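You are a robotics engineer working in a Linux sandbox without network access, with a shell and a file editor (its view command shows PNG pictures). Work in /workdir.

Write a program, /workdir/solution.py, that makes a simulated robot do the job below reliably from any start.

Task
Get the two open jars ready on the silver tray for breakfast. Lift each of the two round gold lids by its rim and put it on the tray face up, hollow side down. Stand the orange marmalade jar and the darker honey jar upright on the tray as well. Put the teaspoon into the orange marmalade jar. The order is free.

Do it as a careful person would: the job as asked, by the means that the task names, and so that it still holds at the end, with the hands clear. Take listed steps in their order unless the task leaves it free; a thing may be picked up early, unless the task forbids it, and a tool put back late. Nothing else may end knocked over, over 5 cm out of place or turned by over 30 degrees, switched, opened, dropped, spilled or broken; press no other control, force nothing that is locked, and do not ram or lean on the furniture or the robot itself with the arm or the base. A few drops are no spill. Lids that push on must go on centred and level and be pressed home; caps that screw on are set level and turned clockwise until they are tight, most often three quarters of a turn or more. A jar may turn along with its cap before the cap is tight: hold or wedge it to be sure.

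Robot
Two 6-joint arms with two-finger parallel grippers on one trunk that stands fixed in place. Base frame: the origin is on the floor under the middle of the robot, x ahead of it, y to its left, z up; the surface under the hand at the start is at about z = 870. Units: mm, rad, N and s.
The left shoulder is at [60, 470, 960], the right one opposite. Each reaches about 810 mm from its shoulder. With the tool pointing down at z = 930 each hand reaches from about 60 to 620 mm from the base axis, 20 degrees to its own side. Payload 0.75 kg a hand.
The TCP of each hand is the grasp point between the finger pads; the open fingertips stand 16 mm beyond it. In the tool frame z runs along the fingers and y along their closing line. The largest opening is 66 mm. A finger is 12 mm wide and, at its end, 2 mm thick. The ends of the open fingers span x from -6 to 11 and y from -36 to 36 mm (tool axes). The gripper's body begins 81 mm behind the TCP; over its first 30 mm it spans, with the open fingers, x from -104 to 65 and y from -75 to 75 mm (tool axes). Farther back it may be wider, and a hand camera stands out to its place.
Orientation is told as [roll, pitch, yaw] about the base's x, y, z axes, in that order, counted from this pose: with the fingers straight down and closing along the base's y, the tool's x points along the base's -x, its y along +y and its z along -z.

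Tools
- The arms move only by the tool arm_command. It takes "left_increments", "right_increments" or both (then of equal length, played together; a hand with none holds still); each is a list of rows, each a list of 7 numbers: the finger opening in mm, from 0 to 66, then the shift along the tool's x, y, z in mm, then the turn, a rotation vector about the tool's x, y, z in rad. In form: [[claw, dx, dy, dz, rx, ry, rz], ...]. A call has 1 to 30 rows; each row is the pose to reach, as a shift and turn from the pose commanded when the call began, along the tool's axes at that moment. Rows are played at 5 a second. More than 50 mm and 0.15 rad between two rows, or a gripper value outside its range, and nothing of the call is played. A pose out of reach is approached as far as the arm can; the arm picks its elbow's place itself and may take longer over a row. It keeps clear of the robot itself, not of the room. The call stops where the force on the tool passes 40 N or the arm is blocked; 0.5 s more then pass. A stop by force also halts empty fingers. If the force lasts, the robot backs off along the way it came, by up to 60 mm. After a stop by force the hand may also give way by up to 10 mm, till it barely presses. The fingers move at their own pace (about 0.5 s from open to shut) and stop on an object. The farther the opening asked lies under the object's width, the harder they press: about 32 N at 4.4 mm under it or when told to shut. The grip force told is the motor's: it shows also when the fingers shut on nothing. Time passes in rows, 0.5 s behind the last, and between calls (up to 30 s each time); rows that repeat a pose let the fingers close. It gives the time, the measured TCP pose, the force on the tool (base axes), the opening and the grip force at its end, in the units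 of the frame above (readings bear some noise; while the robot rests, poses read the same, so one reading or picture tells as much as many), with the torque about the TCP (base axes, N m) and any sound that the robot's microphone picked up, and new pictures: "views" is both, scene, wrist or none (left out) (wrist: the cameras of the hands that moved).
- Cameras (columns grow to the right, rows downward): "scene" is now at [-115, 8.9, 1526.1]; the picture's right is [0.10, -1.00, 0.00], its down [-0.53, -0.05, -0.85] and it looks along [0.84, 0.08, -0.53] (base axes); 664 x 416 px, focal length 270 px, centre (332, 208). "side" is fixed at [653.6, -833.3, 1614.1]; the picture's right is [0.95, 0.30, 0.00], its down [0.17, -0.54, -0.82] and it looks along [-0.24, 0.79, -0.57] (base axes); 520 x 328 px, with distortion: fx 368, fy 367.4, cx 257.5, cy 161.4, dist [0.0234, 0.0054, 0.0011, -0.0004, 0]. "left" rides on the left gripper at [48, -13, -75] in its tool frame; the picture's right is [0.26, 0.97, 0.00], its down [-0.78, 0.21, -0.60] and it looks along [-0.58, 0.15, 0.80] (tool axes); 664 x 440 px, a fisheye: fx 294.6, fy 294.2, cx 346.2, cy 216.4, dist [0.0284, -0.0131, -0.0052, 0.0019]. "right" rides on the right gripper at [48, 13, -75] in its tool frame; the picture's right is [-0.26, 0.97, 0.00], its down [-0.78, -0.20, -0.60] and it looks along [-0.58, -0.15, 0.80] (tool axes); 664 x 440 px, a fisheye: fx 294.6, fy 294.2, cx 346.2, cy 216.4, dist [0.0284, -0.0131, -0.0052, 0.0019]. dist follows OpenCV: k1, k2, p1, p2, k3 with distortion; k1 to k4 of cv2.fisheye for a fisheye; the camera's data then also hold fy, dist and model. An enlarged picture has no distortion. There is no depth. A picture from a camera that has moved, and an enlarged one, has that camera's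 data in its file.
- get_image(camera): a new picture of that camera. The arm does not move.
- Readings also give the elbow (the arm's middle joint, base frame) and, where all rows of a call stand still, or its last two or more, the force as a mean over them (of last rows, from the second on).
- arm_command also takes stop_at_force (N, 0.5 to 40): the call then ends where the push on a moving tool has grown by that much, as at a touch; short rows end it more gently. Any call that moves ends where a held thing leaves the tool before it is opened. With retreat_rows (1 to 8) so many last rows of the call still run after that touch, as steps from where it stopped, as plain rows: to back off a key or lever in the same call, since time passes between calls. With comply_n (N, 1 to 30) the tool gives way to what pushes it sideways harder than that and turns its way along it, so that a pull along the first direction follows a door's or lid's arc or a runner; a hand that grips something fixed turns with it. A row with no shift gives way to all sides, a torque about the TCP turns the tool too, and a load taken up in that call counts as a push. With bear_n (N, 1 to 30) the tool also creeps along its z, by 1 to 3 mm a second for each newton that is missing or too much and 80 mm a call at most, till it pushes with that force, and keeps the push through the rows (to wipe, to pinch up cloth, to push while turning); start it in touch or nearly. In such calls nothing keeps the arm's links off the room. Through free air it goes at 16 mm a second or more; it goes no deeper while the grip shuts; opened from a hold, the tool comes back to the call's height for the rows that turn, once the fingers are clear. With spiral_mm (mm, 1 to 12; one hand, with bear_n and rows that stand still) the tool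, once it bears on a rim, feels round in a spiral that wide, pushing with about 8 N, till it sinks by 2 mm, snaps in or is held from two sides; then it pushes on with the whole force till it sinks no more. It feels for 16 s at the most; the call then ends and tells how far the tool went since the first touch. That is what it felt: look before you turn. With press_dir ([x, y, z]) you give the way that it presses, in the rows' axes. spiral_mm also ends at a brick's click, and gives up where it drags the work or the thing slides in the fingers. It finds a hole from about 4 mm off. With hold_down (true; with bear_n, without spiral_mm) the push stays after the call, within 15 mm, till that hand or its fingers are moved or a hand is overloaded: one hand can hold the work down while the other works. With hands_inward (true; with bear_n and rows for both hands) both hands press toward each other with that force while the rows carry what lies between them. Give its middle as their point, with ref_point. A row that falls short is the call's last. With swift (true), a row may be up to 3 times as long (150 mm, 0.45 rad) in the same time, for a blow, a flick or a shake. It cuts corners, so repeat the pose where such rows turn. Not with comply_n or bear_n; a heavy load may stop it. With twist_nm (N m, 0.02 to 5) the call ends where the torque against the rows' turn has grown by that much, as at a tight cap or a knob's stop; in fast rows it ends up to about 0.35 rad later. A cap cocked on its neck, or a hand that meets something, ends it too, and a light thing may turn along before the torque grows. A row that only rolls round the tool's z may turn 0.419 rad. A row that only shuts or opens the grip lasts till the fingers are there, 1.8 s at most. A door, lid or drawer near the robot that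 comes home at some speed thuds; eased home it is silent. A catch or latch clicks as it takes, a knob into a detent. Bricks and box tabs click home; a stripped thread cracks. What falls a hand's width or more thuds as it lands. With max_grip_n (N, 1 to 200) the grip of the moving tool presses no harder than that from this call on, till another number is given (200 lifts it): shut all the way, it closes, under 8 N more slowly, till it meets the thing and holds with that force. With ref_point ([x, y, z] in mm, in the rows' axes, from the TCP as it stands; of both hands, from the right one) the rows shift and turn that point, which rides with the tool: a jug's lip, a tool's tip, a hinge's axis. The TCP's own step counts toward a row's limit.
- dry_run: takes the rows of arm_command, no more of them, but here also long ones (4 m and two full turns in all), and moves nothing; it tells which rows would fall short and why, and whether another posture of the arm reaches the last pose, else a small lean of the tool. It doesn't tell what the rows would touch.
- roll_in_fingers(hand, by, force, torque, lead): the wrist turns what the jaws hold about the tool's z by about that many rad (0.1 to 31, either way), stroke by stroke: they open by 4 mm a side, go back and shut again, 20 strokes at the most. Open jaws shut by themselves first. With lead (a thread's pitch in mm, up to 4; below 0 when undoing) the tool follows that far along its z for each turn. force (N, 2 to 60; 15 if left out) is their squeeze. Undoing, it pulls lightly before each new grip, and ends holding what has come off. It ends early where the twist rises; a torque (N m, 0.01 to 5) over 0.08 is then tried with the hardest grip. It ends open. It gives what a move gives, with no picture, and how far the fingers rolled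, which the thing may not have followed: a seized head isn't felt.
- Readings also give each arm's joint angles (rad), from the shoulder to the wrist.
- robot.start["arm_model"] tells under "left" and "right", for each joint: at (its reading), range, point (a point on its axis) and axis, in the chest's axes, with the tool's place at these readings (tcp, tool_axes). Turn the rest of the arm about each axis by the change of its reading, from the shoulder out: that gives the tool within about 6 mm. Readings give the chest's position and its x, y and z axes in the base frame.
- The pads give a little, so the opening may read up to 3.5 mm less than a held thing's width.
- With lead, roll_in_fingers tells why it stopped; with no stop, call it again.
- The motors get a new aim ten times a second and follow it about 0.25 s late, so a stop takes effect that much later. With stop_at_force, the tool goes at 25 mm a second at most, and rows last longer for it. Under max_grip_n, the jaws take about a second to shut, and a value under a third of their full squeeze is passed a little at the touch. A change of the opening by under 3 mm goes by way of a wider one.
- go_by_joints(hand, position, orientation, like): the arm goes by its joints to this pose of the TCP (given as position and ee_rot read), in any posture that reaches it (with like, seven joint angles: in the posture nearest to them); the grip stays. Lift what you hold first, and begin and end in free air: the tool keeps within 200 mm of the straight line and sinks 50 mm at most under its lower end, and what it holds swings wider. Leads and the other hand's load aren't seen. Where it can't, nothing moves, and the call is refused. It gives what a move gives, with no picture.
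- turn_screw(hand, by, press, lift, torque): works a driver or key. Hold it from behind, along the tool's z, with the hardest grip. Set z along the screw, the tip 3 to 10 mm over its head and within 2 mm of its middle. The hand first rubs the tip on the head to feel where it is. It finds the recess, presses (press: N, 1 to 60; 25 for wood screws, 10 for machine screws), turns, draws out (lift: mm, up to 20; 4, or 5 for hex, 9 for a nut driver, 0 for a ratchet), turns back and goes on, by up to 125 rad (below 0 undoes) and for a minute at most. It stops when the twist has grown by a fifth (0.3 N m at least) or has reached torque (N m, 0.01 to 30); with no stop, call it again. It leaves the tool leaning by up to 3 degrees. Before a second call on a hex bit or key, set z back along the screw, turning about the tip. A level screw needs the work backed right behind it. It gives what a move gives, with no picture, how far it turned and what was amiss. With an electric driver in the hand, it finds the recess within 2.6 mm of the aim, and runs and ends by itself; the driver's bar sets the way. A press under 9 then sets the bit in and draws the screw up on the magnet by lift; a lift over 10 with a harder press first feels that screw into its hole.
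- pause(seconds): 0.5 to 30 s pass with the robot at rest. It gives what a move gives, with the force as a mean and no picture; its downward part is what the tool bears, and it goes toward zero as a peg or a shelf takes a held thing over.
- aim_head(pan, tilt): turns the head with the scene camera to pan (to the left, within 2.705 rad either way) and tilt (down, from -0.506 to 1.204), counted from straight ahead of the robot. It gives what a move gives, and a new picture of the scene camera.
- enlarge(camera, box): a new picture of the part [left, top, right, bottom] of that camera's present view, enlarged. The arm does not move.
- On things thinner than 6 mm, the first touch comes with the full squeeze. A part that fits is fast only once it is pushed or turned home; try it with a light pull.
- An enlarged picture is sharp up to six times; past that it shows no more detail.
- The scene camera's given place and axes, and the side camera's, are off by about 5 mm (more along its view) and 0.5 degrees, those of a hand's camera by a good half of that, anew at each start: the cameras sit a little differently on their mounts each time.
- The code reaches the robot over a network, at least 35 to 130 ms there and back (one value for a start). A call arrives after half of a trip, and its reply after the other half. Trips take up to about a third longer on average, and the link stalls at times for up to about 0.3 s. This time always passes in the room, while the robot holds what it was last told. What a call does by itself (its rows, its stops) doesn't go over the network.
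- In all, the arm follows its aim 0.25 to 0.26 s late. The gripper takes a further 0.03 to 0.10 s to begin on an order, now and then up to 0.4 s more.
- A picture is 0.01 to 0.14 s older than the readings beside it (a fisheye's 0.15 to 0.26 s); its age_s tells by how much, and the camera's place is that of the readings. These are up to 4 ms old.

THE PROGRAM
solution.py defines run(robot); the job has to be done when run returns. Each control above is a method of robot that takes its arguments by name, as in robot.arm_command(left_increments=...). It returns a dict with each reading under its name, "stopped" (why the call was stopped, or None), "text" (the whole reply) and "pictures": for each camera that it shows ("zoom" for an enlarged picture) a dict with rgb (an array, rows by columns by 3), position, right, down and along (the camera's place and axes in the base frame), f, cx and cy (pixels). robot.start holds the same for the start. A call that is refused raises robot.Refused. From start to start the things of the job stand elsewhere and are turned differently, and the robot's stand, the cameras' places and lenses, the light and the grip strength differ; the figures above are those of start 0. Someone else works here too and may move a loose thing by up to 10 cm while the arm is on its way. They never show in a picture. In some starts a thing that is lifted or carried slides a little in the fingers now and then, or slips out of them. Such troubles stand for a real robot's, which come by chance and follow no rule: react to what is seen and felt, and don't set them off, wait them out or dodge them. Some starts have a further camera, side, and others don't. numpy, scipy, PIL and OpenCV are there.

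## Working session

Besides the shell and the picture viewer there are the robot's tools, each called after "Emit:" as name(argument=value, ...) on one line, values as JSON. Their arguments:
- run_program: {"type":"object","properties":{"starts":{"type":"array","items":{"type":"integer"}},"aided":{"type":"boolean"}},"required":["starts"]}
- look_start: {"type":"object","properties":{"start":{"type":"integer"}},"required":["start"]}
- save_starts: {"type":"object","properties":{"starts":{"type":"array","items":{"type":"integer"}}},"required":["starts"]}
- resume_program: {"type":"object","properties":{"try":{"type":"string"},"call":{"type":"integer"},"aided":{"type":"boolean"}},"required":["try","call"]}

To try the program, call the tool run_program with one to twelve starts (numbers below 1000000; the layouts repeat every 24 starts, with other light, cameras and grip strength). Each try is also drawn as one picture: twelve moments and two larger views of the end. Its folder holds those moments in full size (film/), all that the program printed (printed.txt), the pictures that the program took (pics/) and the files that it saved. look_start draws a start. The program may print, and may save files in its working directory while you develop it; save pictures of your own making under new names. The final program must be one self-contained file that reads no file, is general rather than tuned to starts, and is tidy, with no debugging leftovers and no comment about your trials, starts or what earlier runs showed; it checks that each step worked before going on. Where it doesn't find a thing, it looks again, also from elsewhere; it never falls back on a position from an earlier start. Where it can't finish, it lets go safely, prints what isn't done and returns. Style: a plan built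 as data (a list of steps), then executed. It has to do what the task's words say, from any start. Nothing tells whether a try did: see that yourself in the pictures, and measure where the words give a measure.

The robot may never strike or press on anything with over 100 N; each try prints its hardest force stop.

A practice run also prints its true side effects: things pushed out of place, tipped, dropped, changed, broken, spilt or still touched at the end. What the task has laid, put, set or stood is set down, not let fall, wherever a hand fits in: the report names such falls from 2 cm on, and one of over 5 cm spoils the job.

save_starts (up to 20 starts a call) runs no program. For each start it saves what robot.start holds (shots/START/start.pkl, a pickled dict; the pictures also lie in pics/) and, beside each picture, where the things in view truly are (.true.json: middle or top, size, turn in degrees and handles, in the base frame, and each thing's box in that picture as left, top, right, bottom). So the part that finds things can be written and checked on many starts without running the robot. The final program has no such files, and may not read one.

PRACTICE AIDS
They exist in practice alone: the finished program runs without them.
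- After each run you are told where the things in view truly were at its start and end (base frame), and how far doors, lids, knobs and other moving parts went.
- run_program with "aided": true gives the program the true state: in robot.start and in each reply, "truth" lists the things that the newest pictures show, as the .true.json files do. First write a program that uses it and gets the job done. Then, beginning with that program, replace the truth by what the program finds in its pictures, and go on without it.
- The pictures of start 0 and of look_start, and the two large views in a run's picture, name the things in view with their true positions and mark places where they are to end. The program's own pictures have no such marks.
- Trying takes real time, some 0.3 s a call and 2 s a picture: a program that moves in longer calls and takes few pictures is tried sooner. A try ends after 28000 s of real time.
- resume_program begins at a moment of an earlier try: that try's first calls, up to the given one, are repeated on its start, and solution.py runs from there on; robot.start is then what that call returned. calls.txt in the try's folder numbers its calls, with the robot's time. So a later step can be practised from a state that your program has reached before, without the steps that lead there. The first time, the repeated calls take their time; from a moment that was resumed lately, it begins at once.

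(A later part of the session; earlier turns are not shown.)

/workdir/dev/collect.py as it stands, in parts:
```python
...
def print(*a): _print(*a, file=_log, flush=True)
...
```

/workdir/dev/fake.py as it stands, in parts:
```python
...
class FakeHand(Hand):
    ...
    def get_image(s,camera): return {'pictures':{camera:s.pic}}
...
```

Emit:
run_program(starts=[189,190,191,192,193,194,195,196,197,198,199,200])

```text
start 189: the program ran to its end; ended at 304 s after 164 calls; force stops 0; side effects: none; picture: runs/060_start189/film.png
truly, at the start (base frame, mm): lid middle [505.0, 310.0, 877.0], turned 180.0 degrees; baking tray middle [595.0, 50.0, 879.0], turned -90.0 degrees; lid middle [505.0, -210.0, 877.0], turned 180.0 degrees; honey jar middle [746.0, -308.0, 918.0], turned -29.0 degrees; orange marmalade jar middle [596.0, 424.0, 921.0], turned -50.0 degrees; teaspoon middle [405.0, 68.0, 877.0], turned 115.0 degrees
truly, at the end (base frame, mm): lid middle [538.0, 157.0, 881.0], turned 168.0 degrees; baking tray middle [595.0, 50.0, 879.0], turned -90.0 degrees; lid middle [540.0, -68.0, 881.0], turned -170.0 degrees; honey jar middle [631.0, -59.0, 922.0], turned -7.0 degrees; orange marmalade jar middle [598.0, 73.0, 925.0], turned -81.0 degrees; teaspoon middle [603.0, 69.0, 943.0], turned 121.0 degrees; hob power key middle [399.0, -875.0, 874.0], slid to -0.0 (shut 0.0, open 2.0); hob minus key middle [399.0, -915.0, 874.0], slid to -0.0 (shut 0.0, open 2.0)
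truly, parts that move: hob power key slides from 0 (shut) to 2 (open) mm: -0 at the start, -0 to -0 on the way, -0 at the end; hob minus key slides from 0 (shut) to 2 (open) mm: -0 at the start, -0 to -0 on the way, -0 at the end; island upper wide drawer slides from 0 (shut) to 430 (open) mm: 0 at the start, 0 to 0 on the way, 0 at the end
Lids and jars are on the tray, the teaspoon is in the marmalade.

start 190: the program ran to its end; ended at 384 s after 197 calls; force stops 0; side effects: none; picture: runs/060_start190/film.png
truly, at the start (base frame, mm): lid middle [470.0, 361.0, 877.0], turned -180.0 degrees; baking tray middle [560.0, 101.0, 879.0], turned -90.0 degrees; lid middle [470.0, -159.0, 877.0], turned -180.0 degrees; honey jar middle [695.0, -215.0, 918.0], turned -108.0 degrees; orange marmalade jar middle [714.0, 420.0, 921.0], turned -158.0 degrees; teaspoon middle [357.0, 38.0, 877.0], turned -55.0 degrees; hob power key middle [399.0, -675.0, 874.0], slid to -0.0 (shut 0.0, open 2.0); hob minus key middle [399.0, -715.0, 874.0], slid to -0.0 (shut 0.0, open 2.0); hob plus key middle [399.0, -755.0, 874.0], slid to -0.0 (shut 0.0, open 2.0)
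truly, at the end (base frame, mm): lid middle [542.0, 131.0, 881.0], turned 160.0 degrees; baking tray middle [560.0, 101.0, 879.0], turned -90.0 degrees; lid middle [512.0, -18.0, 881.0], turned -173.0 degrees; honey jar middle [615.0, -20.0, 922.0], turned -91.0 degrees; orange marmalade jar middle [635.0, 188.0, 925.0], turned 176.0 degrees; teaspoon middle [643.0, 191.0, 944.0], turned -169.0 degrees; hob power key middle [399.0, -675.0, 874.0], slid to -0.0 (shut 0.0, open 2.0); hob minus key middle [399.0, -715.0, 874.0], slid to -0.0 (shut 0.0, open 2.0); hob plus key middle [399.0, -755.0, 874.0], slid to -0.0 (shut 0.0, open 2.0); hob one zone key middle [399.0, -815.0, 874.0], slid to -0.0 (shut 0.0, open 2.0); hob two zone key middle [399.0, -855.0, 874.0], slid to -0.0 (shut 0.0, open 2.0); hob three zone key middle [399.0, -895.0, 874.0], slid to -0.0 (shut 0.0, open 2.0)
truly, parts that move: hob power key slides from 0 (shut) to 2 (open) mm: -0 at the start, -0 to -0 on the way, -0 at the end; hob minus key slides from 0 (shut) to 2 (open) mm: -0 at the start, -0 to -0 on the way, -0 at the end; hob plus key slides from 0 (shut) to 2 (open) mm: -0 at the start, -0 to -0 on the way, -0 at the end; hob one zone key slides from 0 (shut) to 2 (open) mm: -0 at the start, -0 to -0 on the way, -0 at the end; hob two zone key slides from 0 (shut) to 2 (open) mm: -0 at the start, -0 to -0 on the way, -0 at the end; hob three zone key slides from 0 (shut) to 2 (open) mm: -0 at the start, -0 to -0 on the way, -0 at the end; island upper wide drawer slides from 0 (shut) to 430 (open) mm: 0 at the start, 0 to 0 on the way, 0 at the end
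Lids and jars are on the tray, the teaspoon is in the marmalade.

start 191: the program ran to its end; ended at 378 s after 200 calls; force stops 0; side effects: none; picture: runs/060_start191/film.png
truly, at the start (base frame, mm): lid middle [470.0, 149.0, 877.0], turned 180.0 degrees; baking tray middle [586.0, -125.0, 879.0], turned 3.0 degrees; lid middle [470.0, -371.0, 877.0], turned 180.0 degrees; honey jar middle [667.0, -487.0, 918.0], turned -66.0 degrees; orange marmalade jar middle [706.0, 170.0, 921.0], turned 79.0 degrees; teaspoon middle [338.0, 113.0, 877.0], turned -152.0 degrees
truly, at the end (base frame, mm): lid middle [471.0, -78.0, 881.0], turned 158.0 degrees; baking tray middle [586.0, -125.0, 879.0], turned 3.0 degrees; lid middle [508.0, -158.0, 881.0], turned -158.0 degrees; honey jar middle [621.0, -167.0, 922.0], turned -39.0 degrees; orange marmalade jar middle [547.0, -53.0, 925.0], turned 56.0 degrees; teaspoon middle [555.0, -56.0, 944.0], turned 160.0 degrees; hob power key middle [399.0, -875.0, 874.0], slid to -0.0 (shut 0.0, open 2.0); hob minus key middle [399.0, -915.0, 874.0], slid to -0.0 (shut 0.0, open 2.0)
truly, parts that move: hob power key slides from 0 (shut) to 2 (open) mm: -0 at the start, -0 to -0 on the way, -0 at the end; hob minus key slides from 0 (shut) to 2 (open) mm: -0 at the start, -0 to -0 on the way, -0 at the end; island upper wide drawer slides from 0 (shut) to 430 (open) mm: 0 at the start, 0 to 0 on the way, 0 at the end
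Lids and jars are on the tray, the teaspoon is in the marmalade.

start 192: the program ran to its end; ended at 335 s after 181 calls; force stops 0; side effects: none; picture: runs/060_start192/film.png
truly, at the start (base frame, mm): lid middle [470.0, 356.0, 877.0], turned -180.0 degrees; baking tray middle [560.0, 96.0, 879.0], turned -90.0 degrees; lid middle [470.0, -164.0, 877.0], turned -180.0 degrees; honey jar middle [660.0, -283.0, 918.0], turned -17.0 degrees; orange marmalade jar middle [702.0, 359.0, 921.0], turned 30.0 degrees; teaspoon middle [361.0, 286.0, 877.0], turned -111.0 degrees; hob power key middle [399.0, -775.0, 874.0], slid to -0.0 (shut 0.0, open 2.0)
truly, at the end (base frame, mm): lid middle [534.0, 120.0, 881.0], turned 159.0 degrees; baking tray middle [560.0, 96.0, 879.0], turned -90.0 degrees; lid middle [505.0, -15.0, 881.0], turned -172.0 degrees; honey jar middle [599.0, -19.0, 922.0], turned 5.0 degrees; orange marmalade jar middle [619.0, 178.0, 925.0], turned 14.0 degrees; teaspoon middle [627.0, 185.0, 946.0], turned -131.0 degrees; hob power key middle [399.0, -775.0, 874.0], slid to -0.0 (shut 0.0, open 2.0); hob minus key middle [399.0, -815.0, 874.0], slid to -0.0 (shut 0.0, open 2.0); hob plus key middle [399.0, -855.0, 874.0], slid to -0.0 (shut 0.0, open 2.0); hob one zone key middle [399.0, -915.0, 874.0], slid to -0.0 (shut 0.0, open 2.0)
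truly, parts that move: hob power key slides from 0 (shut) to 2 (open) mm: -0 at the start, -0 to -0 on the way, -0 at the end; hob minus key slides from 0 (shut) to 2 (open) mm: -0 at the start, -0 to -0 on the way, -0 at the end; hob plus key slides from 0 (shut) to 2 (open) mm: -0 at the start, -0 to -0 on the way, -0 at the end; hob one zone key slides from 0 (shut) to 2 (open) mm: -0 at the start, -0 to -0 on the way, -0 at the end; island upper wide drawer slides from 0 (shut) to 430 (open) mm: 0 at the start, 0 to 0 on the way, 0 at the end
Lids and jars are on the tray, the teaspoon is in the marmalade.

start 193: the program ran to its end; ended at 335 s after 186 calls; force stops 0; side effects: none; picture: runs/060_start193/film.png
truly, at the start (base frame, mm): lid middle [470.0, 274.0, 877.0], turned 180.0 degrees; baking tray middle [560.0, 14.0, 879.0], turned -90.0 degrees; lid middle [470.0, -246.0, 877.0], turned 180.0 degrees; honey jar middle [619.0, -357.0, 918.0], turned 115.0 degrees; orange marmalade jar middle [709.0, 302.0, 921.0], turned -144.0 degrees; teaspoon middle [325.0, 20.0, 877.0], turned -55.0 degrees
truly, at the end (base frame, mm): lid middle [532.0, 96.0, 881.0], turned 166.0 degrees; baking tray middle [560.0, 14.0, 879.0], turned -90.0 degrees; lid middle [501.0, -101.0, 881.0], turned -165.0 degrees; honey jar middle [617.0, -101.0, 922.0], turned 139.0 degrees; orange marmalade jar middle [543.0, 0.0, 925.0], turned -179.0 degrees; teaspoon middle [546.0, -7.0, 944.0], turned 100.0 degrees; hob power key middle [399.0, -775.0, 874.0], slid to -0.0 (shut 0.0, open 2.0); hob minus key middle [399.0, -815.0, 874.0], slid to -0.0 (shut 0.0, open 2.0); hob plus key middle [399.0, -855.0, 874.0], slid to -0.0 (shut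 0.0, open 2.0); hob one zone key middle [399.0, -915.0, 874.0], slid to -0.0 (shut 0.0, open 2.0)
truly, parts that move: hob power key slides from 0 (shut) to 2 (open) mm: -0 at the start, -0 to -0 on the way, -0 at the end; hob minus key slides from 0 (shut) to 2 (open) mm: -0 at the start, -0 to -0 on the way, -0 at the end; hob plus key slides from 0 (shut) to 2 (open) mm: -0 at the start, -0 to -0 on the way, -0 at the end; hob one zone key slides from 0 (shut) to 2 (open) mm: -0 at the start, -0 to -0 on the way, -0 at the end; island upper wide drawer slides from 0 (shut) to 430 (open) mm: 0 at the start, 0 to 0 on the way, 0 at the end
Lids and jars are on the tray, the teaspoon is in the marmalade.

start 194: the program ran to its end; ended at 440 s after 222 calls; force stops 0; side effects: none; picture: runs/060_start194/film.png
truly, at the start (base frame, mm): lid middle [470.0, 164.0, 877.0], turned 180.0 degrees; baking tray middle [596.0, -141.0, 879.0], turned -3.0 degrees; lid middle [470.0, -356.0, 877.0], turned 180.0 degrees; honey jar middle [666.0, -478.0, 918.0], turned -40.0 degrees; orange marmalade jar middle [724.0, 230.0, 921.0], turned -118.0 degrees; teaspoon middle [316.0, 86.0, 877.0], turned 72.0 degrees
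truly, at the end (base frame, mm): lid middle [487.0, -194.0, 881.0], turned 135.0 degrees; baking tray middle [596.0, -141.0, 879.0], turned -3.0 degrees; lid middle [593.0, -195.0, 881.0], turned -168.0 degrees; honey jar middle [672.0, -179.0, 922.0], turned -17.0 degrees; orange marmalade jar middle [514.0, -94.0, 925.0], turned -149.0 degrees; teaspoon middle [526.0, -101.0, 947.0], turned 144.0 degrees; hob power key middle [399.0, -925.0, 874.0], slid to -0.0 (shut 0.0, open 2.0)
truly, parts that move: hob power key slides from 0 (shut) to 2 (open) mm: -0 at the start, -0 to -0 on the way, -0 at the end; island upper wide drawer slides from 0 (shut) to 430 (open) mm: 0 at the start, 0 to 0 on the way, 0 at the end
Lids and jars are on the tray, the teaspoon is in the marmalade.

start 195: the program ran to its end; ended at 380 s after 201 calls; force stops 0; side effects: none; picture: runs/060_start195/film.png
truly, at the start (base frame, mm): lid middle [470.0, -39.0, 877.0], turned -180.0 degrees; baking tray middle [560.0, -299.0, 879.0], turned -90.0 degrees; lid middle [470.0, -559.0, 877.0], turned -180.0 degrees; honey jar middle [740.0, -561.0, 918.0], turned -34.0 degrees; orange marmalade jar middle [627.0, 76.0, 921.0], turned 118.0 degrees; teaspoon middle [310.0, -279.0, 877.0], turned 61.0 degrees
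truly, at the end (base frame, mm): lid middle [545.0, -190.0, 881.0], turned 163.0 degrees; baking tray middle [560.0, -299.0, 879.0], turned -90.0 degrees; lid middle [520.0, -382.0, 881.0], turned -161.0 degrees; honey jar middle [616.0, -419.0, 922.0], turned -15.0 degrees; orange marmalade jar middle [616.0, -264.0, 925.0], turned 66.0 degrees; teaspoon middle [625.0, -266.0, 945.0], turned 141.0 degrees
truly, parts that move: island upper wide drawer slides from 0 (shut) to 430 (open) mm: 0 at the start, 0 to 0 on the way, 0 at the end
Lids and jars are on the tray, the teaspoon is in the marmalade.

start 196: the program ran to its end; ended at 422 s after 221 calls; force stops 0; side effects: none; picture: runs/060_start196/film.png
truly, at the start (base frame, mm): lid middle [470.0, 200.0, 877.0], turned 180.0 degrees; baking tray middle [560.0, -60.0, 879.0], turned -90.0 degrees; lid middle [470.0, -320.0, 877.0], turned 180.0 degrees; honey jar middle [639.0, -460.0, 918.0], turned 69.0 degrees; orange marmalade jar middle [579.0, 256.0, 921.0], turned -62.0 degrees; teaspoon middle [340.0, 93.0, 877.0], turned -159.0 degrees
truly, at the end (base frame, mm): lid middle [505.0, 51.0, 881.0], turned 170.0 degrees; baking tray middle [560.0, -60.0, 879.0], turned -90.0 degrees; lid middle [530.0, -145.0, 881.0], turned -166.0 degrees; honey jar middle [547.0, -52.0, 922.0], turned 116.0 degrees; orange marmalade jar middle [600.0, 52.0, 925.0], turned -77.0 degrees; teaspoon middle [606.0, 48.0, 943.0], turned 161.0 degrees; hob power key middle [399.0, -925.0, 874.0], slid to -0.0 (shut 0.0, open 2.0)
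truly, parts that move: hob power key slides from 0 (shut) to 2 (open) mm: -0 at the start, -0 to -0 on the way, -0 at the end; island upper wide drawer slides from 0 (shut) to 430 (open) mm: 0 at the start, 0 to 0 on the way, 0 at the end
Lids and jars are on the tray, the teaspoon is in the marmalade.

start 197: the program ran to its end; ended at 315 s after 169 calls; force stops 0; side effects: none; picture: runs/060_start197/film.png
truly, at the start (base frame, mm): lid middle [470.0, 205.0, 877.0], turned 180.0 degrees; baking tray middle [560.0, -55.0, 879.0], turned -90.0 degrees; lid middle [470.0, -315.0, 877.0], turned 180.0 degrees; honey jar middle [584.0, -445.0, 918.0], turned 123.0 degrees; orange marmalade jar middle [624.0, 350.0, 921.0], turned -155.0 degrees; teaspoon middle [327.0, -49.0, 877.0], turned 44.0 degrees
truly, at the end (base frame, mm): lid middle [537.0, 26.0, 881.0], turned 169.0 degrees; baking tray middle [560.0, -55.0, 879.0], turned -90.0 degrees; lid middle [515.0, -170.0, 881.0], turned -167.0 degrees; honey jar middle [614.0, -172.0, 922.0], turned 146.0 degrees; orange marmalade jar middle [512.0, -78.0, 925.0], turned 168.0 degrees; teaspoon middle [519.0, -74.0, 943.0], turned -123.0 degrees; hob power key middle [399.0, -875.0, 874.0], slid to -0.0 (shut 0.0, open 2.0); hob minus key middle [399.0, -915.0, 874.0], slid to -0.0 (shut 0.0, open 2.0)
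truly, parts that move: hob power key slides from 0 (shut) to 2 (open) mm: -0 at the start, -0 to -0 on the way, -0 at the end; hob minus key slides from 0 (shut) to 2 (open) mm: -0 at the start, -0 to -0 on the way, -0 at the end; island upper wide drawer slides from 0 (shut) to 430 (open) mm: 0 at the start, 0 to 0 on the way, 0 at the end
Lids and jars are on the tray, the teaspoon is in the marmalade.

start 198: the program ran to its end; ended at 365 s after 193 calls; force stops 0; side effects: none; picture: runs/060_start198/film.png
truly, at the start (base frame, mm): lid middle [470.0, 142.0, 877.0], turned 180.0 degrees; baking tray middle [584.0, -129.0, 879.0], turned 91.0 degrees; lid middle [470.0, -378.0, 877.0], turned 180.0 degrees; honey jar middle [557.0, -466.0, 918.0], turned 18.0 degrees; orange marmalade jar middle [615.0, 244.0, 921.0], turned 155.0 degrees; teaspoon middle [340.0, 38.0, 877.0], turned 170.0 degrees
truly, at the end (base frame, mm): lid middle [531.0, -247.0, 881.0], turned 142.0 degrees; baking tray middle [584.0, -129.0, 879.0], turned 91.0 degrees; lid middle [557.0, -168.0, 881.0], turned -160.0 degrees; honey jar middle [630.0, -250.0, 922.0], turned 38.0 degrees; orange marmalade jar middle [531.0, -17.0, 925.0], turned 132.0 degrees; teaspoon middle [539.0, -22.0, 945.0], turned 160.0 degrees
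truly, parts that move: island upper wide drawer slides from 0 (shut) to 430 (open) mm: 0 at the start, 0 to 0 on the way, 0 at the end
Lids and jars are on the tray, the teaspoon is in the marmalade.

start 199: the program ran to its end; ended at 344 s after 187 calls; force stops 0; side effects: teaspoon on the floor; teaspoon was dropped, not set down; picture: runs/060_start199/film.png
truly, at the start (base frame, mm): lid middle [470.0, 212.0, 877.0], turned -180.0 degrees; baking tray middle [560.0, -48.0, 879.0], turned -90.0 degrees; lid middle [470.0, -308.0, 877.0], turned -180.0 degrees; honey jar middle [746.0, -283.0, 918.0], turned -2.0 degrees; orange marmalade jar middle [734.0, 234.0, 921.0], turned -39.0 degrees; teaspoon middle [318.0, 116.0, 877.0], turned 47.0 degrees
truly, at the end (base frame, mm): lid middle [535.0, 34.0, 881.0], turned 169.0 degrees; baking tray middle [561.0, -48.0, 879.0], turned -90.0 degrees; lid middle [531.0, -128.0, 881.0], turned -167.0 degrees; honey jar middle [613.0, -17.0, 922.0], turned 23.0 degrees; orange marmalade jar middle [620.0, 79.0, 925.0], turned -54.0 degrees; teaspoon middle [330.0, 6.0, 7.0], turned 176.0 degrees; hob power key middle [399.0, -875.0, 874.0], slid to -0.0 (shut 0.0, open 2.0); hob minus key middle [399.0, -915.0, 874.0], slid to -0.0 (shut 0.0, open 2.0)
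truly, parts that move: hob power key slides from 0 (shut) to 2 (open) mm: -0 at the start, -0 to -0 on the way, -0 at the end; hob minus key slides from 0 (shut) to 2 (open) mm: -0 at the start, -0 to -0 on the way, -0 at the end; island upper wide drawer slides from 0 (shut) to 430 (open) mm: 0 at the start, 0 to 0 on the way, 0 at the end
Not done: teaspoon (not found)

start 200: the program ran to its end; ended at 429 s after 221 calls; force stops 0; side effects: none; picture: runs/060_start200/film.png
truly, at the start (base frame, mm): lid middle [470.0, 453.0, 877.0], turned -180.0 degrees; baking tray middle [560.0, 193.0, 879.0], turned -90.0 degrees; lid middle [470.0, -67.0, 877.0], turned -180.0 degrees; honey jar middle [562.0, -149.0, 918.0], turned 68.0 degrees; orange marmalade jar middle [734.0, 457.0, 921.0], turned 32.0 degrees; teaspoon middle [366.0, 151.0, 877.0], turned -89.0 degrees
truly, at the end (base frame, mm): lid middle [525.0, 220.0, 881.0], turned 155.0 degrees; baking tray middle [560.0, 193.0, 879.0], turned -90.0 degrees; lid middle [590.0, 79.0, 881.0], turned -164.0 degrees; honey jar middle [505.0, 83.0, 922.0], turned 88.0 degrees; orange marmalade jar middle [597.0, 295.0, 925.0], turned 16.0 degrees; teaspoon middle [604.0, 295.0, 943.0], turned -166.0 degrees; hob power key middle [399.0, -825.0, 874.0], slid to -0.0 (shut 0.0, open 2.0); hob minus key middle [399.0, -865.0, 874.0], slid to -0.0 (shut 0.0, open 2.0); hob plus key middle [399.0, -905.0, 874.0], slid to -0.0 (shut 0.0, open 2.0)
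truly, parts that move: hob power key slides from 0 (shut) to 2 (open) mm: -0 at the start, -0 to -0 on the way, -0 at the end; hob minus key slides from 0 (shut) to 2 (open) mm: -0 at the start, -0 to -0 on the way, -0 at the end; hob plus key slides from 0 (shut) to 2 (open) mm: -0 at the start, -0 to -0 on the way, -0 at the end; island upper wide drawer slides from 0 (shut) to 430 (open) mm: 0 at the start, 0 to 0 on the way, 0 at the end
Lids and jars are on the tray, the teaspoon is in the marmalade.
```

```bash
cd /workdir && ls runs/060_start199 runs/060_start199/film && tail -45 runs/060_start199/calls.txt | cut -c1-220; ls runs/060_start199/pics | tail -40
```

```text
runs/060_start199:
calls.txt
film
film.png
pics
printed.txt
solution.py

runs/060_start199/film:
00_0s.png
01_37s.png
02_55s.png
03_78s.png
04_96s.png
05_123s.png
06_142s.png
07_180s.png
08_217s.png
09_267s.png
10_302s.png
11_344s.png
143 267.4 s arm_command
144 267.4 s get_image
145 268.9 s arm_command
146 270.1 s arm_command
147 271.2 s arm_command
148 272.4 s arm_command
149 273.6 s arm_command
150 274.9 s arm_command
151 276.3 s arm_command
152 278.1 s arm_command
153 279.1 s arm_command
154 280.6 s arm_command
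155 282.0 s arm_command
156 283.6 s arm_command
157 287.0 s arm_command
158 288.6 s arm_command
159 291.6 s arm_command
160 294.3 s arm_command
161 299.7 s arm_command
162 300.5 s go_by_joints
163 301.5 s aim_head
164 301.6 s enlarge
165 301.7 s enlarge
166 306.8 s aim_head
167 306.9 s enlarge
168 307.0 s enlarge
169 311.2 s aim_head
170 311.2 s enlarge
171 311.3 s enlarge
172 316.6 s arm_command
173 316.6 s get_image
174 318.6 s arm_command
175 318.7 s get_image
176 320.7 s arm_command
177 320.7 s get_image
178 325.0 s arm_command
179 325.7 s go_by_joints
180 334.9 s arm_command
181 334.9 s get_image
182 336.9 s arm_command
183 337.0 s get_image
184 338.8 s arm_command
185 338.8 s get_image
186 343.0 s arm_command
187 343.8 s go_by_joints
159_left.json
159_left.png
162_left.json
162_left.png
165_left.json
165_left.png
168_left.json
168_left.png
171_left.json
171_left.png
192_scene.json
192_scene.png
193_zoom.json
193_zoom.png
194_zoom.json
194_zoom.png
195_scene.json
195_scene.png
196_zoom.json
196_zoom.png
197_zoom.json
197_zoom.png
198_scene.json
198_scene.png
199_zoom.json
199_zoom.png
200_zoom.json
200_zoom.png
202_left.json
202_left.png
204_left.json
204_left.png
206_left.json
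206_left.png
211_right.json
211_right.png
213_right.json
213_right.png
215_right.json
215_right.png
```

View /workdir/runs/060_start199/film.png

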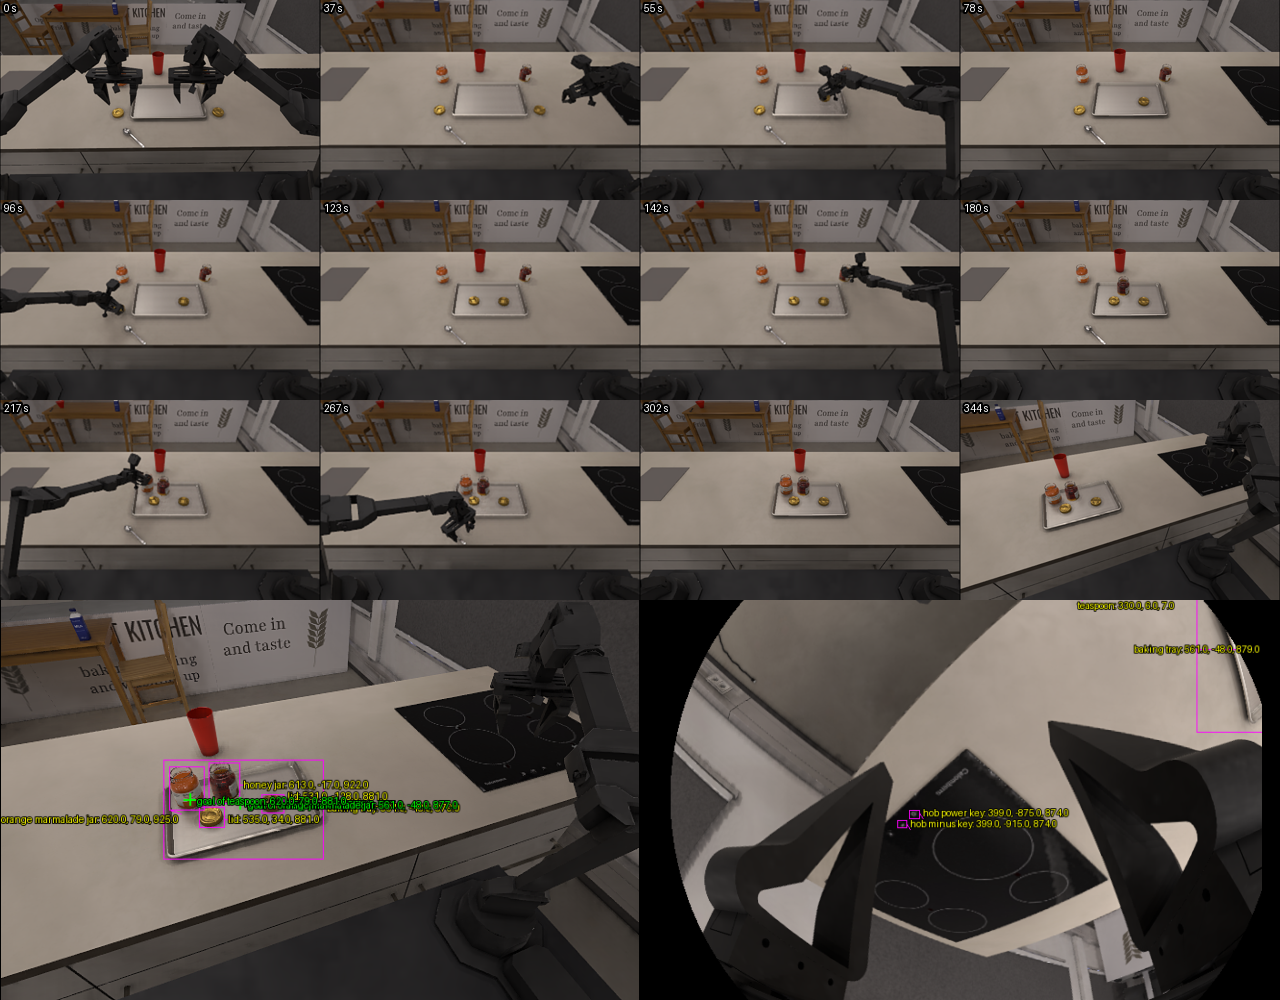

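```bash
cd /workdir && python - <<'EOF'
from PIL import Image
ims=[Image.open('runs/060_start199/pics/%s_left.png'%n).convert('RGB') for n in ('168','171')]+[Image.open('runs/060_start199/film/09_267s.png').convert('RGB').resize((664,416)),Image.open('runs/060_start199/pics/192_scene.png').convert('RGB').resize((664,416))]
m=Image.new('RGB',(1328,880))
for k,i in enumerate(ims): m.paste(i,(664*(k%2),440*(k//2)))
m.save('dev/m.png')
EOF
sed -n 128,163p runs/060_start199/calls.txt; cat src/b_arm.py
```

```text
128 238.3 s go_by_joints
129 239.4 s aim_head
130 239.5 s enlarge
131 239.5 s enlarge
132 248.6 s arm_command
133 251.0 s arm_command
134 251.1 s get_image
135 252.9 s arm_command
136 253.0 s get_image
137 255.3 s arm_command
138 257.2 s arm_command
139 257.3 s get_image
140 263.1 s arm_command
141 265.3 s arm_command
142 265.3 s get_image
143 267.4 s arm_command
144 267.4 s get_image
145 268.9 s arm_command
146 270.1 s arm_command
147 271.2 s arm_command
148 272.4 s arm_command
149 273.6 s arm_command
150 274.9 s arm_command
151 276.3 s arm_command
152 278.1 s arm_command
153 279.1 s arm_command
154 280.6 s arm_command
155 282.0 s arm_command
156 283.6 s arm_command
157 287.0 s arm_command
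158 288.6 s arm_command
159 291.6 s arm_command
160 294.3 s arm_command
161 299.7 s arm_command
162 300.5 s go_by_joints
163 301.5 s aim_head
# ---------------------------------------------------------------- arm kinematics

FINGERS_DOWN = np.diag([-1.0, 1.0, -1.0])
SHOULDER = {"left": np.array([60.0, 470.0, 960.0]), "right": np.array([60.0, -470.0, 960.0])}
UPPER_ARM, UPPER_BEND = np.hypot(300.0, 60.0), np.arctan2(60.0, 300.0)
FOREARM, HAND_LENGTH = 300.0, 200.0
WRIST = -HAND_LENGTH * UP
# The wrist is told by its sideways bend, its bend in the arm's plane and its twist.
JOINT_LOW = np.array([-3.054, -1.815, UPPER_BEND + 0.05, -1.5, -1.832, -3.054])
JOINT_HIGH = np.array([3.054, 1.221, 3.106, 1.5, 2.199, 3.054])


def tool_axes(yaw, pitch, twist=0.0):
    """Fingers leaning by pitch from straight down toward the heading yaw; untwisted, they close level."""
    return about_z(yaw) @ about_y(-pitch) @ FINGERS_DOWN @ about_z(twist)


def bearing(hand, point):
    return heading(point - SHOULDER[hand])


def within_reach(hand, pose):
    """The pose, drawn toward the shoulder if the arm would be stretched."""
    wrist = pose.place(WRIST) - SHOULDER[hand]
    excess = np.hypot(*wrist[:2]) - np.sqrt(585.0 ** 2 - wrist[2] ** 2)
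    return pose.shifted(-max(excess, 0) * level(heading(wrist)))


def skeleton(hand, joints):
    """Elbow, wrist and tool pose at these joint angles."""
    swing = about_z(joints[0])
    elbow = SHOULDER[hand] + UPPER_ARM * (swing @ about_y(joints[1] + UPPER_BEND))[:, 2]
    forearm = swing @ about_y(joints[1] + joints[2])
    wrist = elbow + FOREARM * forearm[:, 2]
    axes = forearm @ turn([joints[3], joints[4], 0]) @ about_z(joints[5])
    return elbow, wrist, Pose(wrist + HAND_LENGTH * axes[:, 2], axes)


def joints_for(hand, pose):
    """Joint angles for a tool pose, elbow up; stretched out if it is too far."""
    wrist = pose.place(WRIST) - SHOULDER[hand]
    bend = np.arccos(np.clip((wrist @ wrist - UPPER_ARM ** 2 - FOREARM ** 2) / (2 * UPPER_ARM * FOREARM), -1, 1))
    lean = np.arctan2(np.hypot(wrist[0], wrist[1]), wrist[2])
    shoulder = lean - np.arctan2(FOREARM * np.sin(bend), UPPER_ARM + FOREARM * np.cos(bend)) - UPPER_BEND
    swing, elbow = heading(wrist), bend + UPPER_BEND
    rest = (about_z(swing) @ about_y(shoulder + elbow)).T @ pose.axes
    wrist_bend = unit(np.cross(UP, rest[:, 2])) * np.arctan2(np.hypot(*rest[:2, 2]), rest[2, 2])
    return np.array([swing, shoulder, elbow, *wrist_bend[:2], heading((turn(-wrist_bend) @ rest)[:, 0])])


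def levers(joints):
    """How far the upper arm, the forearm and the hand each reach out, in m."""
    slants = np.cumsum(joints[[1, 2, 4]]) + [UPPER_BEND, 0, 0]
    return np.array([UPPER_ARM, FOREARM, HAND_LENGTH]) / 1000 * np.sin(slants)


def lag(joints, way, load):
    """How far weight and friction keep the soft joints from their command; load counts in jars."""
    upper, fore, tool = levers(joints)
    own = np.array([0, upper + 0.6 * fore + 0.2 * tool, fore + 0.33 * tool, 0, tool, 0])
    borne = np.array([0, upper + fore + tool, fore + tool, 0, tool, 0]) * load
    sag = own * [0, 68, 21, 0, 18, 0] + borne * [0, 23, 16, 0, 60, 0]
    friction = [2.8, 7.5, 3, 0, 4, 1.5] + own * [0, 31, 10, 0, 0, 0] + borne * [0, 8, 3, 0, 0, 0]
    return (sag - way * friction) / 1000


def playable(joints):
    """The joints within their ranges; a nearly straight wrist is kept in the arm's plane, or it would have to flip."""
    joints = np.clip(joints, JOINT_LOW, JOINT_HIGH)
    if abs(joints[3]) < 0.06:
        bend = max(abs(joints[4]), 0.015)
        joints[3:5] = np.clip(joints[3], -0.1 * bend, 0.1 * bend), np.copysign(bend, joints[4])
    return joints


def overtaxed(hand, pose):
    """Whether the shoulder is too weak to draw in a jar that is held there."""
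    return levers(joints_for(hand, pose)) @ [1.15, 0.75, 0.35] > 0.492


def raised(hand, pose, height):
    """The pose that the elbow alone reaches at that height over this one."""
    joints = joints_for(hand, pose)
    slant = joints[1] + joints[2]
    outward = FOREARM * (np.sqrt(1 - (np.cos(slant) + height / FOREARM) ** 2) - np.sin(slant))
    return pose.shifted(height * UP + outward * level(joints[0]))


def resting(hand, outward):
    """A pose high over the counter's front edge, with the arm swung outward by that angle."""
    return skeleton(hand, np.array([outward if hand == "left" else -outward, -0.28, 1.53, 0, 1.89, 0]))[2]


def eased(length):
    """Parts of a way of that many strides, starting and ending gently."""
    count = int(np.ceil(1.5 * max(length, 0.1)))
    parts = np.arange(1, count + 1) / count
    return parts * parts * (3 - 2 * parts)


def between(hand, start, goal, part):
    """That part of the way from one point to others, going round the shoulder."""
    shoulder = SHOULDER[hand]
    angle, radius, height = (first + part * (last - first) for first, last in (
        (bearing(hand, start), bearing(hand, goal)), (apart(start, shoulder), apart(goal, shoulder)),
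        (start[2] - shoulder[2], goal[..., 2] - shoulder[2])))
    return shoulder + radius[..., None] * level(angle) + height[..., None] * UP


def glided(hand, start, goal, stride):
    """Poses along the way round the shoulder; the tool turns along with the arm's plane."""
    distance, angle = start.gap(goal)
    first, last = (Pose(pose.at, about_z(-bearing(hand, pose.at)) @ pose.axes) for pose in (start, goal))
    ways = [(between(hand, start.at, goal.at, part), first.toward(last, part).axes)
            for part in eased(max(distance / stride, angle / 0.1))]
    return [Pose(at, about_z(bearing(hand, at)) @ axes) for at, axes in ways]


def swung(hand, start, goal, stride):
    """Poses along the way on which every joint turns evenly."""
    first, last = joints_for(hand, start), joints_for(hand, goal)
    distance, angle = start.gap(goal)
    length = max(distance / stride, max(np.abs(last - first).max(), angle) / 0.12)
    return [skeleton(hand, first + part * (last - first))[2] for part in eased(length)]


class Arm:
    """Moves one hand by its readings and makes up for the lag of its joints."""

    LEAST_TURN = np.array([0.001, 0.002, 0.002, 0.0, 0.004, 0.003])

    def __init__(self, robot, hand):
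        self.robot, self.hand = robot, hand
        self.note(robot.start)
        self.aim = self.pose
        self.opening, self.load = OPEN, 0.0

    def note(self, reply):
        hand = self.hand
        axes = Rotation.from_euler("xyz", reply[hand + "_ee_rot"]).as_matrix() @ FINGERS_DOWN
        self.pose = Pose(np.array(reply[hand + "_position"], float), axes)
        self.width = reply[hand + "_gripper_width"]
        self.joints = joints_for(hand, self.pose)

    def play(self, aims):
        """Sends the aims as rows, as many calls as it takes."""
        dense, last = [], self.aim
        for aim in aims:
            distance, angle = last.gap(aim)
            count = int(max(distance / 48, angle / 0.145)) + 1
            dense += [last.toward(aim, (k + 1) / count) for k in range(count)]
            last = aim
        for first in range(0, len(dense), 30):
            part = dense[first:first + 30]
            steps = [self.aim.holding(aim) for aim in part]
            rows = [[float(v) for v in (self.opening, *s.at, *turn_of(s.axes))] for s in steps]
            self.end_move(self.robot.arm_command(**{self.hand + "_increments": rows}), part)

    def end_move(self, reply, aims):
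        """Keeps track of the pose that the robot takes as commanded, also where it broke off."""
        self.note(reply)
        aims = [self.aim, *aims]
        self.aim = aims[-1]
        short = re.search(r"out of reach.*?row (\d+).*?short by ([\d.]+) mm", reply["text"])
        if reply["stopped"]:
            self.aim = skeleton(self.hand, self.joints - lag(self.joints, 0, 0))[2]
            raise Stopped(f"the {self.hand} arm was stopped: {reply['stopped']}")
        if short:
            before, missed = aims[int(short[1]) - 1:][:2]
            self.aim = missed.toward(before, min(float(short[2]) / (missed.gap(before)[0] + 1e-3), 1))
            raise Stopped(f"the {self.hand} arm fell short of its goal")

    def follow(self, poses):
        """Goes through the poses, each joint led by its lag."""
        reached, way, aims = self.joints, np.zeros(6), []
        for pose in poses:
            wanted = joints_for(self.hand, pose)
            moves = (np.abs(wanted - reached) > self.LEAST_TURN) | (np.sign(wanted - reached) == way)
            way = np.where(moves, np.sign(wanted - reached), way)
            reached = np.where(moves, wanted, reached)
            aims.append(skeleton(self.hand, playable(reached - lag(reached, way, self.load)))[2])
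        self.play(aims + aims[-1:])

    def go(self, goal, stride=25.0):
        self.follow(glided(self.hand, self.pose, goal, stride))

    def swing(self, goal, stride=40.0):
        self.follow(swung(self.hand, self.pose, goal, stride))

    def rise(self, goal, stride):
        """Goes up or down to the goal; with a load to its height by the elbow alone, for the shoulder is weak."""
        if not self.load:
            return self.go(goal, stride)
        start = Pose(self.pose.at, goal.axes)
        heights = eased(abs(goal.at[2] - start.at[2]) / stride) * (goal.at[2] - start.at[2])
        self.follow([raised(self.hand, start, height) for height in heights])

    def grip(self, opening):
        self.opening = opening
        self.play([self.aim] * 4)

    def touch_down(self, pose, leeway):
        """Sinks from that pose, by up to leeway, till the arm follows no further."""
        heights = [np.inf, self.pose.at[2]]
        for depth in np.arange(4.0, leeway + 1, 4.0):
            try:
                self.rise(pose.shifted(-depth * UP), 4.0)
            except Stopped:
                break
            heights.append(self.pose.at[2])
            if heights[-3] - heights[-1] < 2.5:
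                break
        else:
            raise Trouble(f"the {self.hand} hand felt nothing under it")
        LOG('  touch', np.array(heights[1:]) - pose.at[2])
        self.load = 0.0
        self.relax()

    def relax(self):
        """Aims at where the arm is, so that it neither presses nor springs when it lets go."""
        self.follow([self.pose])

    def park(self):
        """Goes out of the head's view, to a pose that is commanded outright."""
        aim = resting(self.hand, 0.5)
        if self.aim.gap(aim)[0] < 0.01:
            return
        if self.pose.gap(aim)[0] > 60:
            self.swing(aim)
        orientation = Rotation.from_matrix(aim.axes @ FINGERS_DOWN).as_euler("xyz")
        reply = self.robot.go_by_joints(hand=self.hand, position=aim.at.tolist(), orientation=orientation.tolist(),
                                        like=[-0.5, -0.28, 0, 1.53, 0, 1.89, 0])
        self.end_move(reply, [aim])
```

View /workdir/dev/m.png

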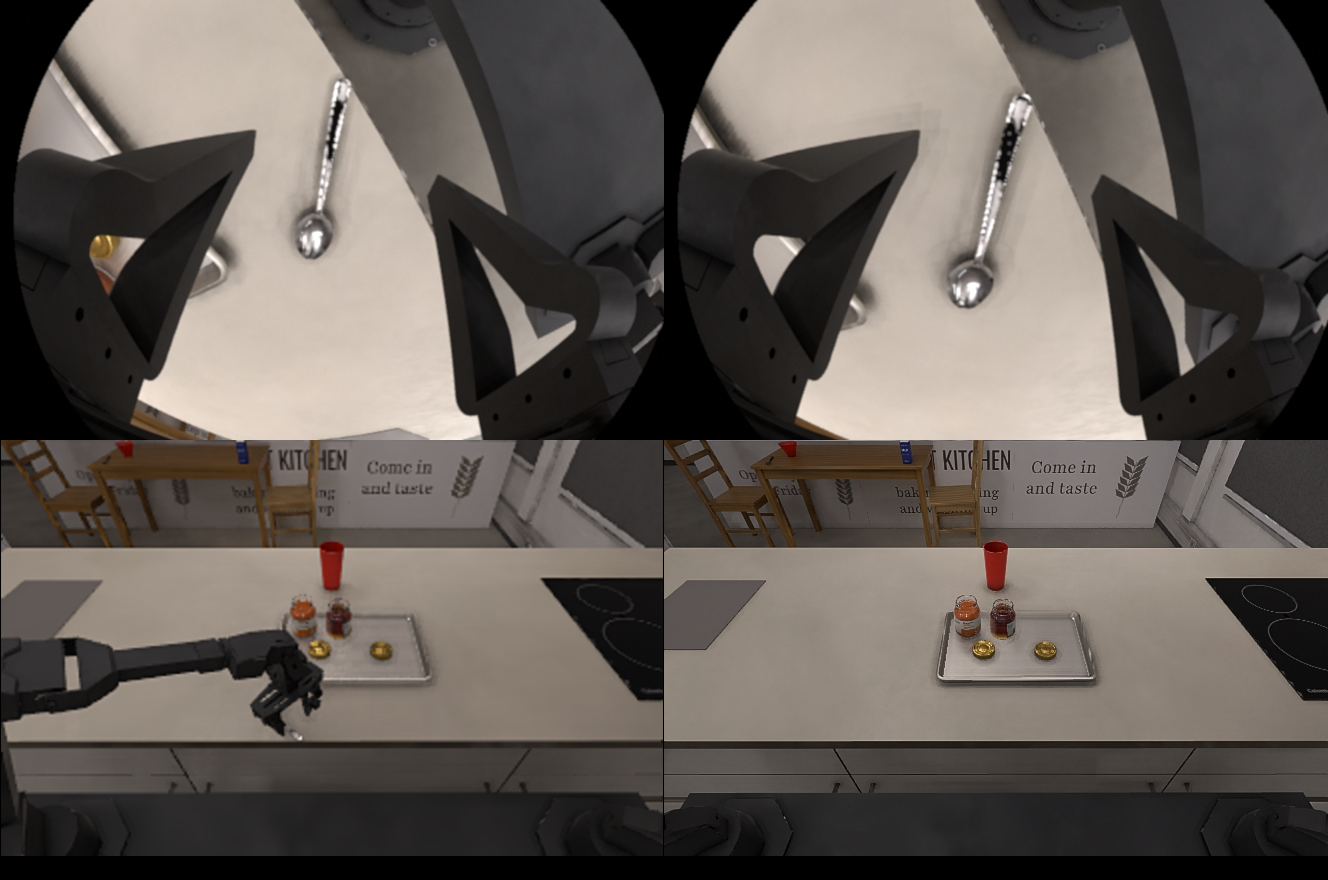

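```bash
cd /workdir && cat > solution.py <<'EOF'
def run(robot):
    s = robot.start
    print(s["text"][:900])
    for cam in ("left", "scene"):
        r = robot.get_image(camera=cam)
        print([t for t in r.get("truth", []) if t["name"] == "teaspoon"])
EOF
```

```text
(no output)
```

Emit:
resume_program(try="060_start199", call=156, aided=true)

```text
start 199: the program ran to its end; ended at 284 s after 2 calls; force stops 0; side effects: teaspoon is still touched; picture: runs/061_start199/film.png
truly, at the start (base frame, mm): lid middle [470.0, 212.0, 877.0], turned -180.0 degrees; baking tray middle [560.0, -48.0, 879.0], turned -90.0 degrees; lid middle [470.0, -308.0, 877.0], turned -180.0 degrees; honey jar middle [746.0, -283.0, 918.0], turned -2.0 degrees; orange marmalade jar middle [734.0, 234.0, 921.0], turned -39.0 degrees; teaspoon middle [318.0, 116.0, 877.0], turned 47.0 degrees
truly, at the end (base frame, mm): lid middle [535.0, 34.0, 881.0], turned 169.0 degrees; baking tray middle [561.0, -48.0, 879.0], turned -90.0 degrees; lid middle [531.0, -128.0, 881.0], turned -167.0 degrees; honey jar middle [613.0, -17.0, 922.0], turned 23.0 degrees; orange marmalade jar middle [620.0, 79.0, 925.0], turned -54.0 degrees; teaspoon middle [319.0, 115.0, 907.0], turned 48.0 degrees; hob power key middle [399.0, -875.0, 874.0], slid to -0.0 (shut 0.0, open 2.0); hob minus key middle [399.0, -915.0, 874.0], slid to -0.0 (shut 0.0, open 2.0); island upper wide drawer middle [565.0, -50.0, 599.0], slid to 0.0 (shut 0.0, open 430.0)
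truly, parts that move: hob power key slides from 0 (shut) to 2 (open) mm: -0 at the start, -0 to -0 on the way, -0 at the end; hob minus key slides from 0 (shut) to 2 (open) mm: -0 at the start, -0 to -0 on the way, -0 at the end; island upper wide drawer slides from 0 (shut) to 430 (open) mm: 0 at the start, 0 to 0 on the way, 0 at the end
t: 283.6
left_position: [287.1, 76.6, 917.0]
left_ee_rot: [-0.002, -0.002, 0.845]
left_contact_force: [-0.2, -0.8, -8.5]
left_torque: [-0.32, -0.12, 0.03]
left_gripper_width: 8.4
left_grip_force: 23.6
left_joint angles: [1.047, 0.394, 0.0, 1.508, -0.002, 1.239, 1.892]
left_elbow: [146.3, 323.3, 1213.9]
right_position: [288.6, -595.1, 1156.3]
right_ee_rot: [0.002, 0.007, -0.498]
right_contact_force: [-0.5, 0.1, -0.3]
right_torque: [-0.01, 0.03, -0.03]
right_gripper_width: 65.6
right_grip_force: 0.1
right_joint angles: [-0.503, -0.274, 0.0, 1.536, 0.003, 1.887, -0.005]
right_elbow: [40.0, -457.3, 1265.0]
left joints allow a turn about the tool's z of: [4.887, -1.047]
chest position: [0.2, 0.1, 960.0]
chest axes: [[1.0, 0.0, 0.0], [0.0, 1.0, 0.0], [0.0, 0.0, 1.0]]
head pan, tilt: [-0.002, 0.759]
[{'name': 'teaspoon', 'centre': [319.0, 115.0, 907.0], 'size': [140.0, 29.0, 14.0], 'yaw': 48.0, 'tilt': 1, 'foot_top_z': [900.0, 915.0], 'handles': [[306.0, 101.0, 907.0]]}]
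[{'name': 'teaspoon', 'centre': [319.0, 115.0, 907.0], 'size': [140.0, 29.0, 14.0], 'yaw': 48.0, 'tilt': 1, 'foot_top_z': [900.0, 915.0], 'handles': [[306.0, 101.0, 907.0]]}]
```

Emit:
resume_program(try="060_start199", call=157, aided=true)

```text
start 199: the program ran to its end; ended at 287 s after 2 calls; force stops 0; side effects: teaspoon on the floor; teaspoon was dropped, not set down; picture: runs/062_start199/film.png
truly, at the start (base frame, mm): lid middle [470.0, 212.0, 877.0], turned -180.0 degrees; baking tray middle [560.0, -48.0, 879.0], turned -90.0 degrees; lid middle [470.0, -308.0, 877.0], turned -180.0 degrees; honey jar middle [746.0, -283.0, 918.0], turned -2.0 degrees; orange marmalade jar middle [734.0, 234.0, 921.0], turned -39.0 degrees; teaspoon middle [318.0, 116.0, 877.0], turned 47.0 degrees
truly, at the end (base frame, mm): lid middle [535.0, 34.0, 881.0], turned 169.0 degrees; baking tray middle [561.0, -48.0, 879.0], turned -90.0 degrees; lid middle [531.0, -128.0, 881.0], turned -167.0 degrees; honey jar middle [613.0, -17.0, 922.0], turned 23.0 degrees; orange marmalade jar middle [620.0, 79.0, 925.0], turned -54.0 degrees; teaspoon middle [330.0, 6.0, 7.0], turned 176.0 degrees; hob power key middle [399.0, -875.0, 874.0], slid to -0.0 (shut 0.0, open 2.0); hob minus key middle [399.0, -915.0, 874.0], slid to -0.0 (shut 0.0, open 2.0)
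truly, parts that move: hob power key slides from 0 (shut) to 2 (open) mm: -0 at the start, -0 to -0 on the way, -0 at the end; hob minus key slides from 0 (shut) to 2 (open) mm: -0 at the start, -0 to -0 on the way, -0 at the end; island upper wide drawer slides from 0 (shut) to 430 (open) mm: 0 at the start, 0 to 0 on the way, 0 at the end
t: 287.0
left_position: [322.9, 111.7, 1076.4]
left_ee_rot: [0.0, -0.002, 0.843]
left_contact_force: [-0.9, 0.0, -1.0]
left_torque: [-0.19, -0.27, 0.04]
left_gripper_width: 0.0
left_grip_force: 18.5
left_joint angles: [0.937, 0.311, 0.0, 1.096, 0.0, 1.735, 1.778]
left_elbow: [149.3, 350.3, 1226.9]
right_position: [288.6, -595.1, 1156.3]
right_ee_rot: [0.002, 0.007, -0.498]
right_contact_force: [-0.5, 0.1, -0.2]
right_torque: [-0.01, 0.03, -0.03]
right_gripper_width: 65.6
right_grip_force: 0.1
right_joint angles: [-0.503, -0.274, 0.0, 1.536, 0.003, 1.887, -0.005]
right_elbow: [40.0, -457.3, 1265.0]
left joints allow a turn about the tool's z of: [4.712, -1.222]
chest position: [0.2, 0.1, 960.0]
chest axes: [[1.0, 0.0, 0.0], [0.0, 1.0, 0.0], [0.0, 0.0, 1.0]]
head pan, tilt: [-0.002, 0.759]
heard: thud, thud, thud
stopped in row 12 (left hand): the held thing left the tool; the commanded po
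[{'name': 'teaspoon', 'centre': [330.0, 6.0, 7.0], 'size': [140.0, 29.0, 14.0], 'yaw': 176.0, 'tilt': 2, 'foot_top_z': [-1.0, 16.0], 'handles': [[349.0, 4.0, 7.0]]}]
[{'name': 'teaspoon', 'centre': [330.0, 6.0, 7.0], 'size': [140.0, 29.0, 14.0], 'yaw': 176.0, 'tilt': 3, 'foot_top_z': [-1.0, 15.0], 'handles': [[349.0, 4.0, 7.0]]}]
```

```bash
cd /workdir && cp dev/final_060.py solution.py && ls runs | tail -3
```

```text
060_start200
061_start199
062_start199
```

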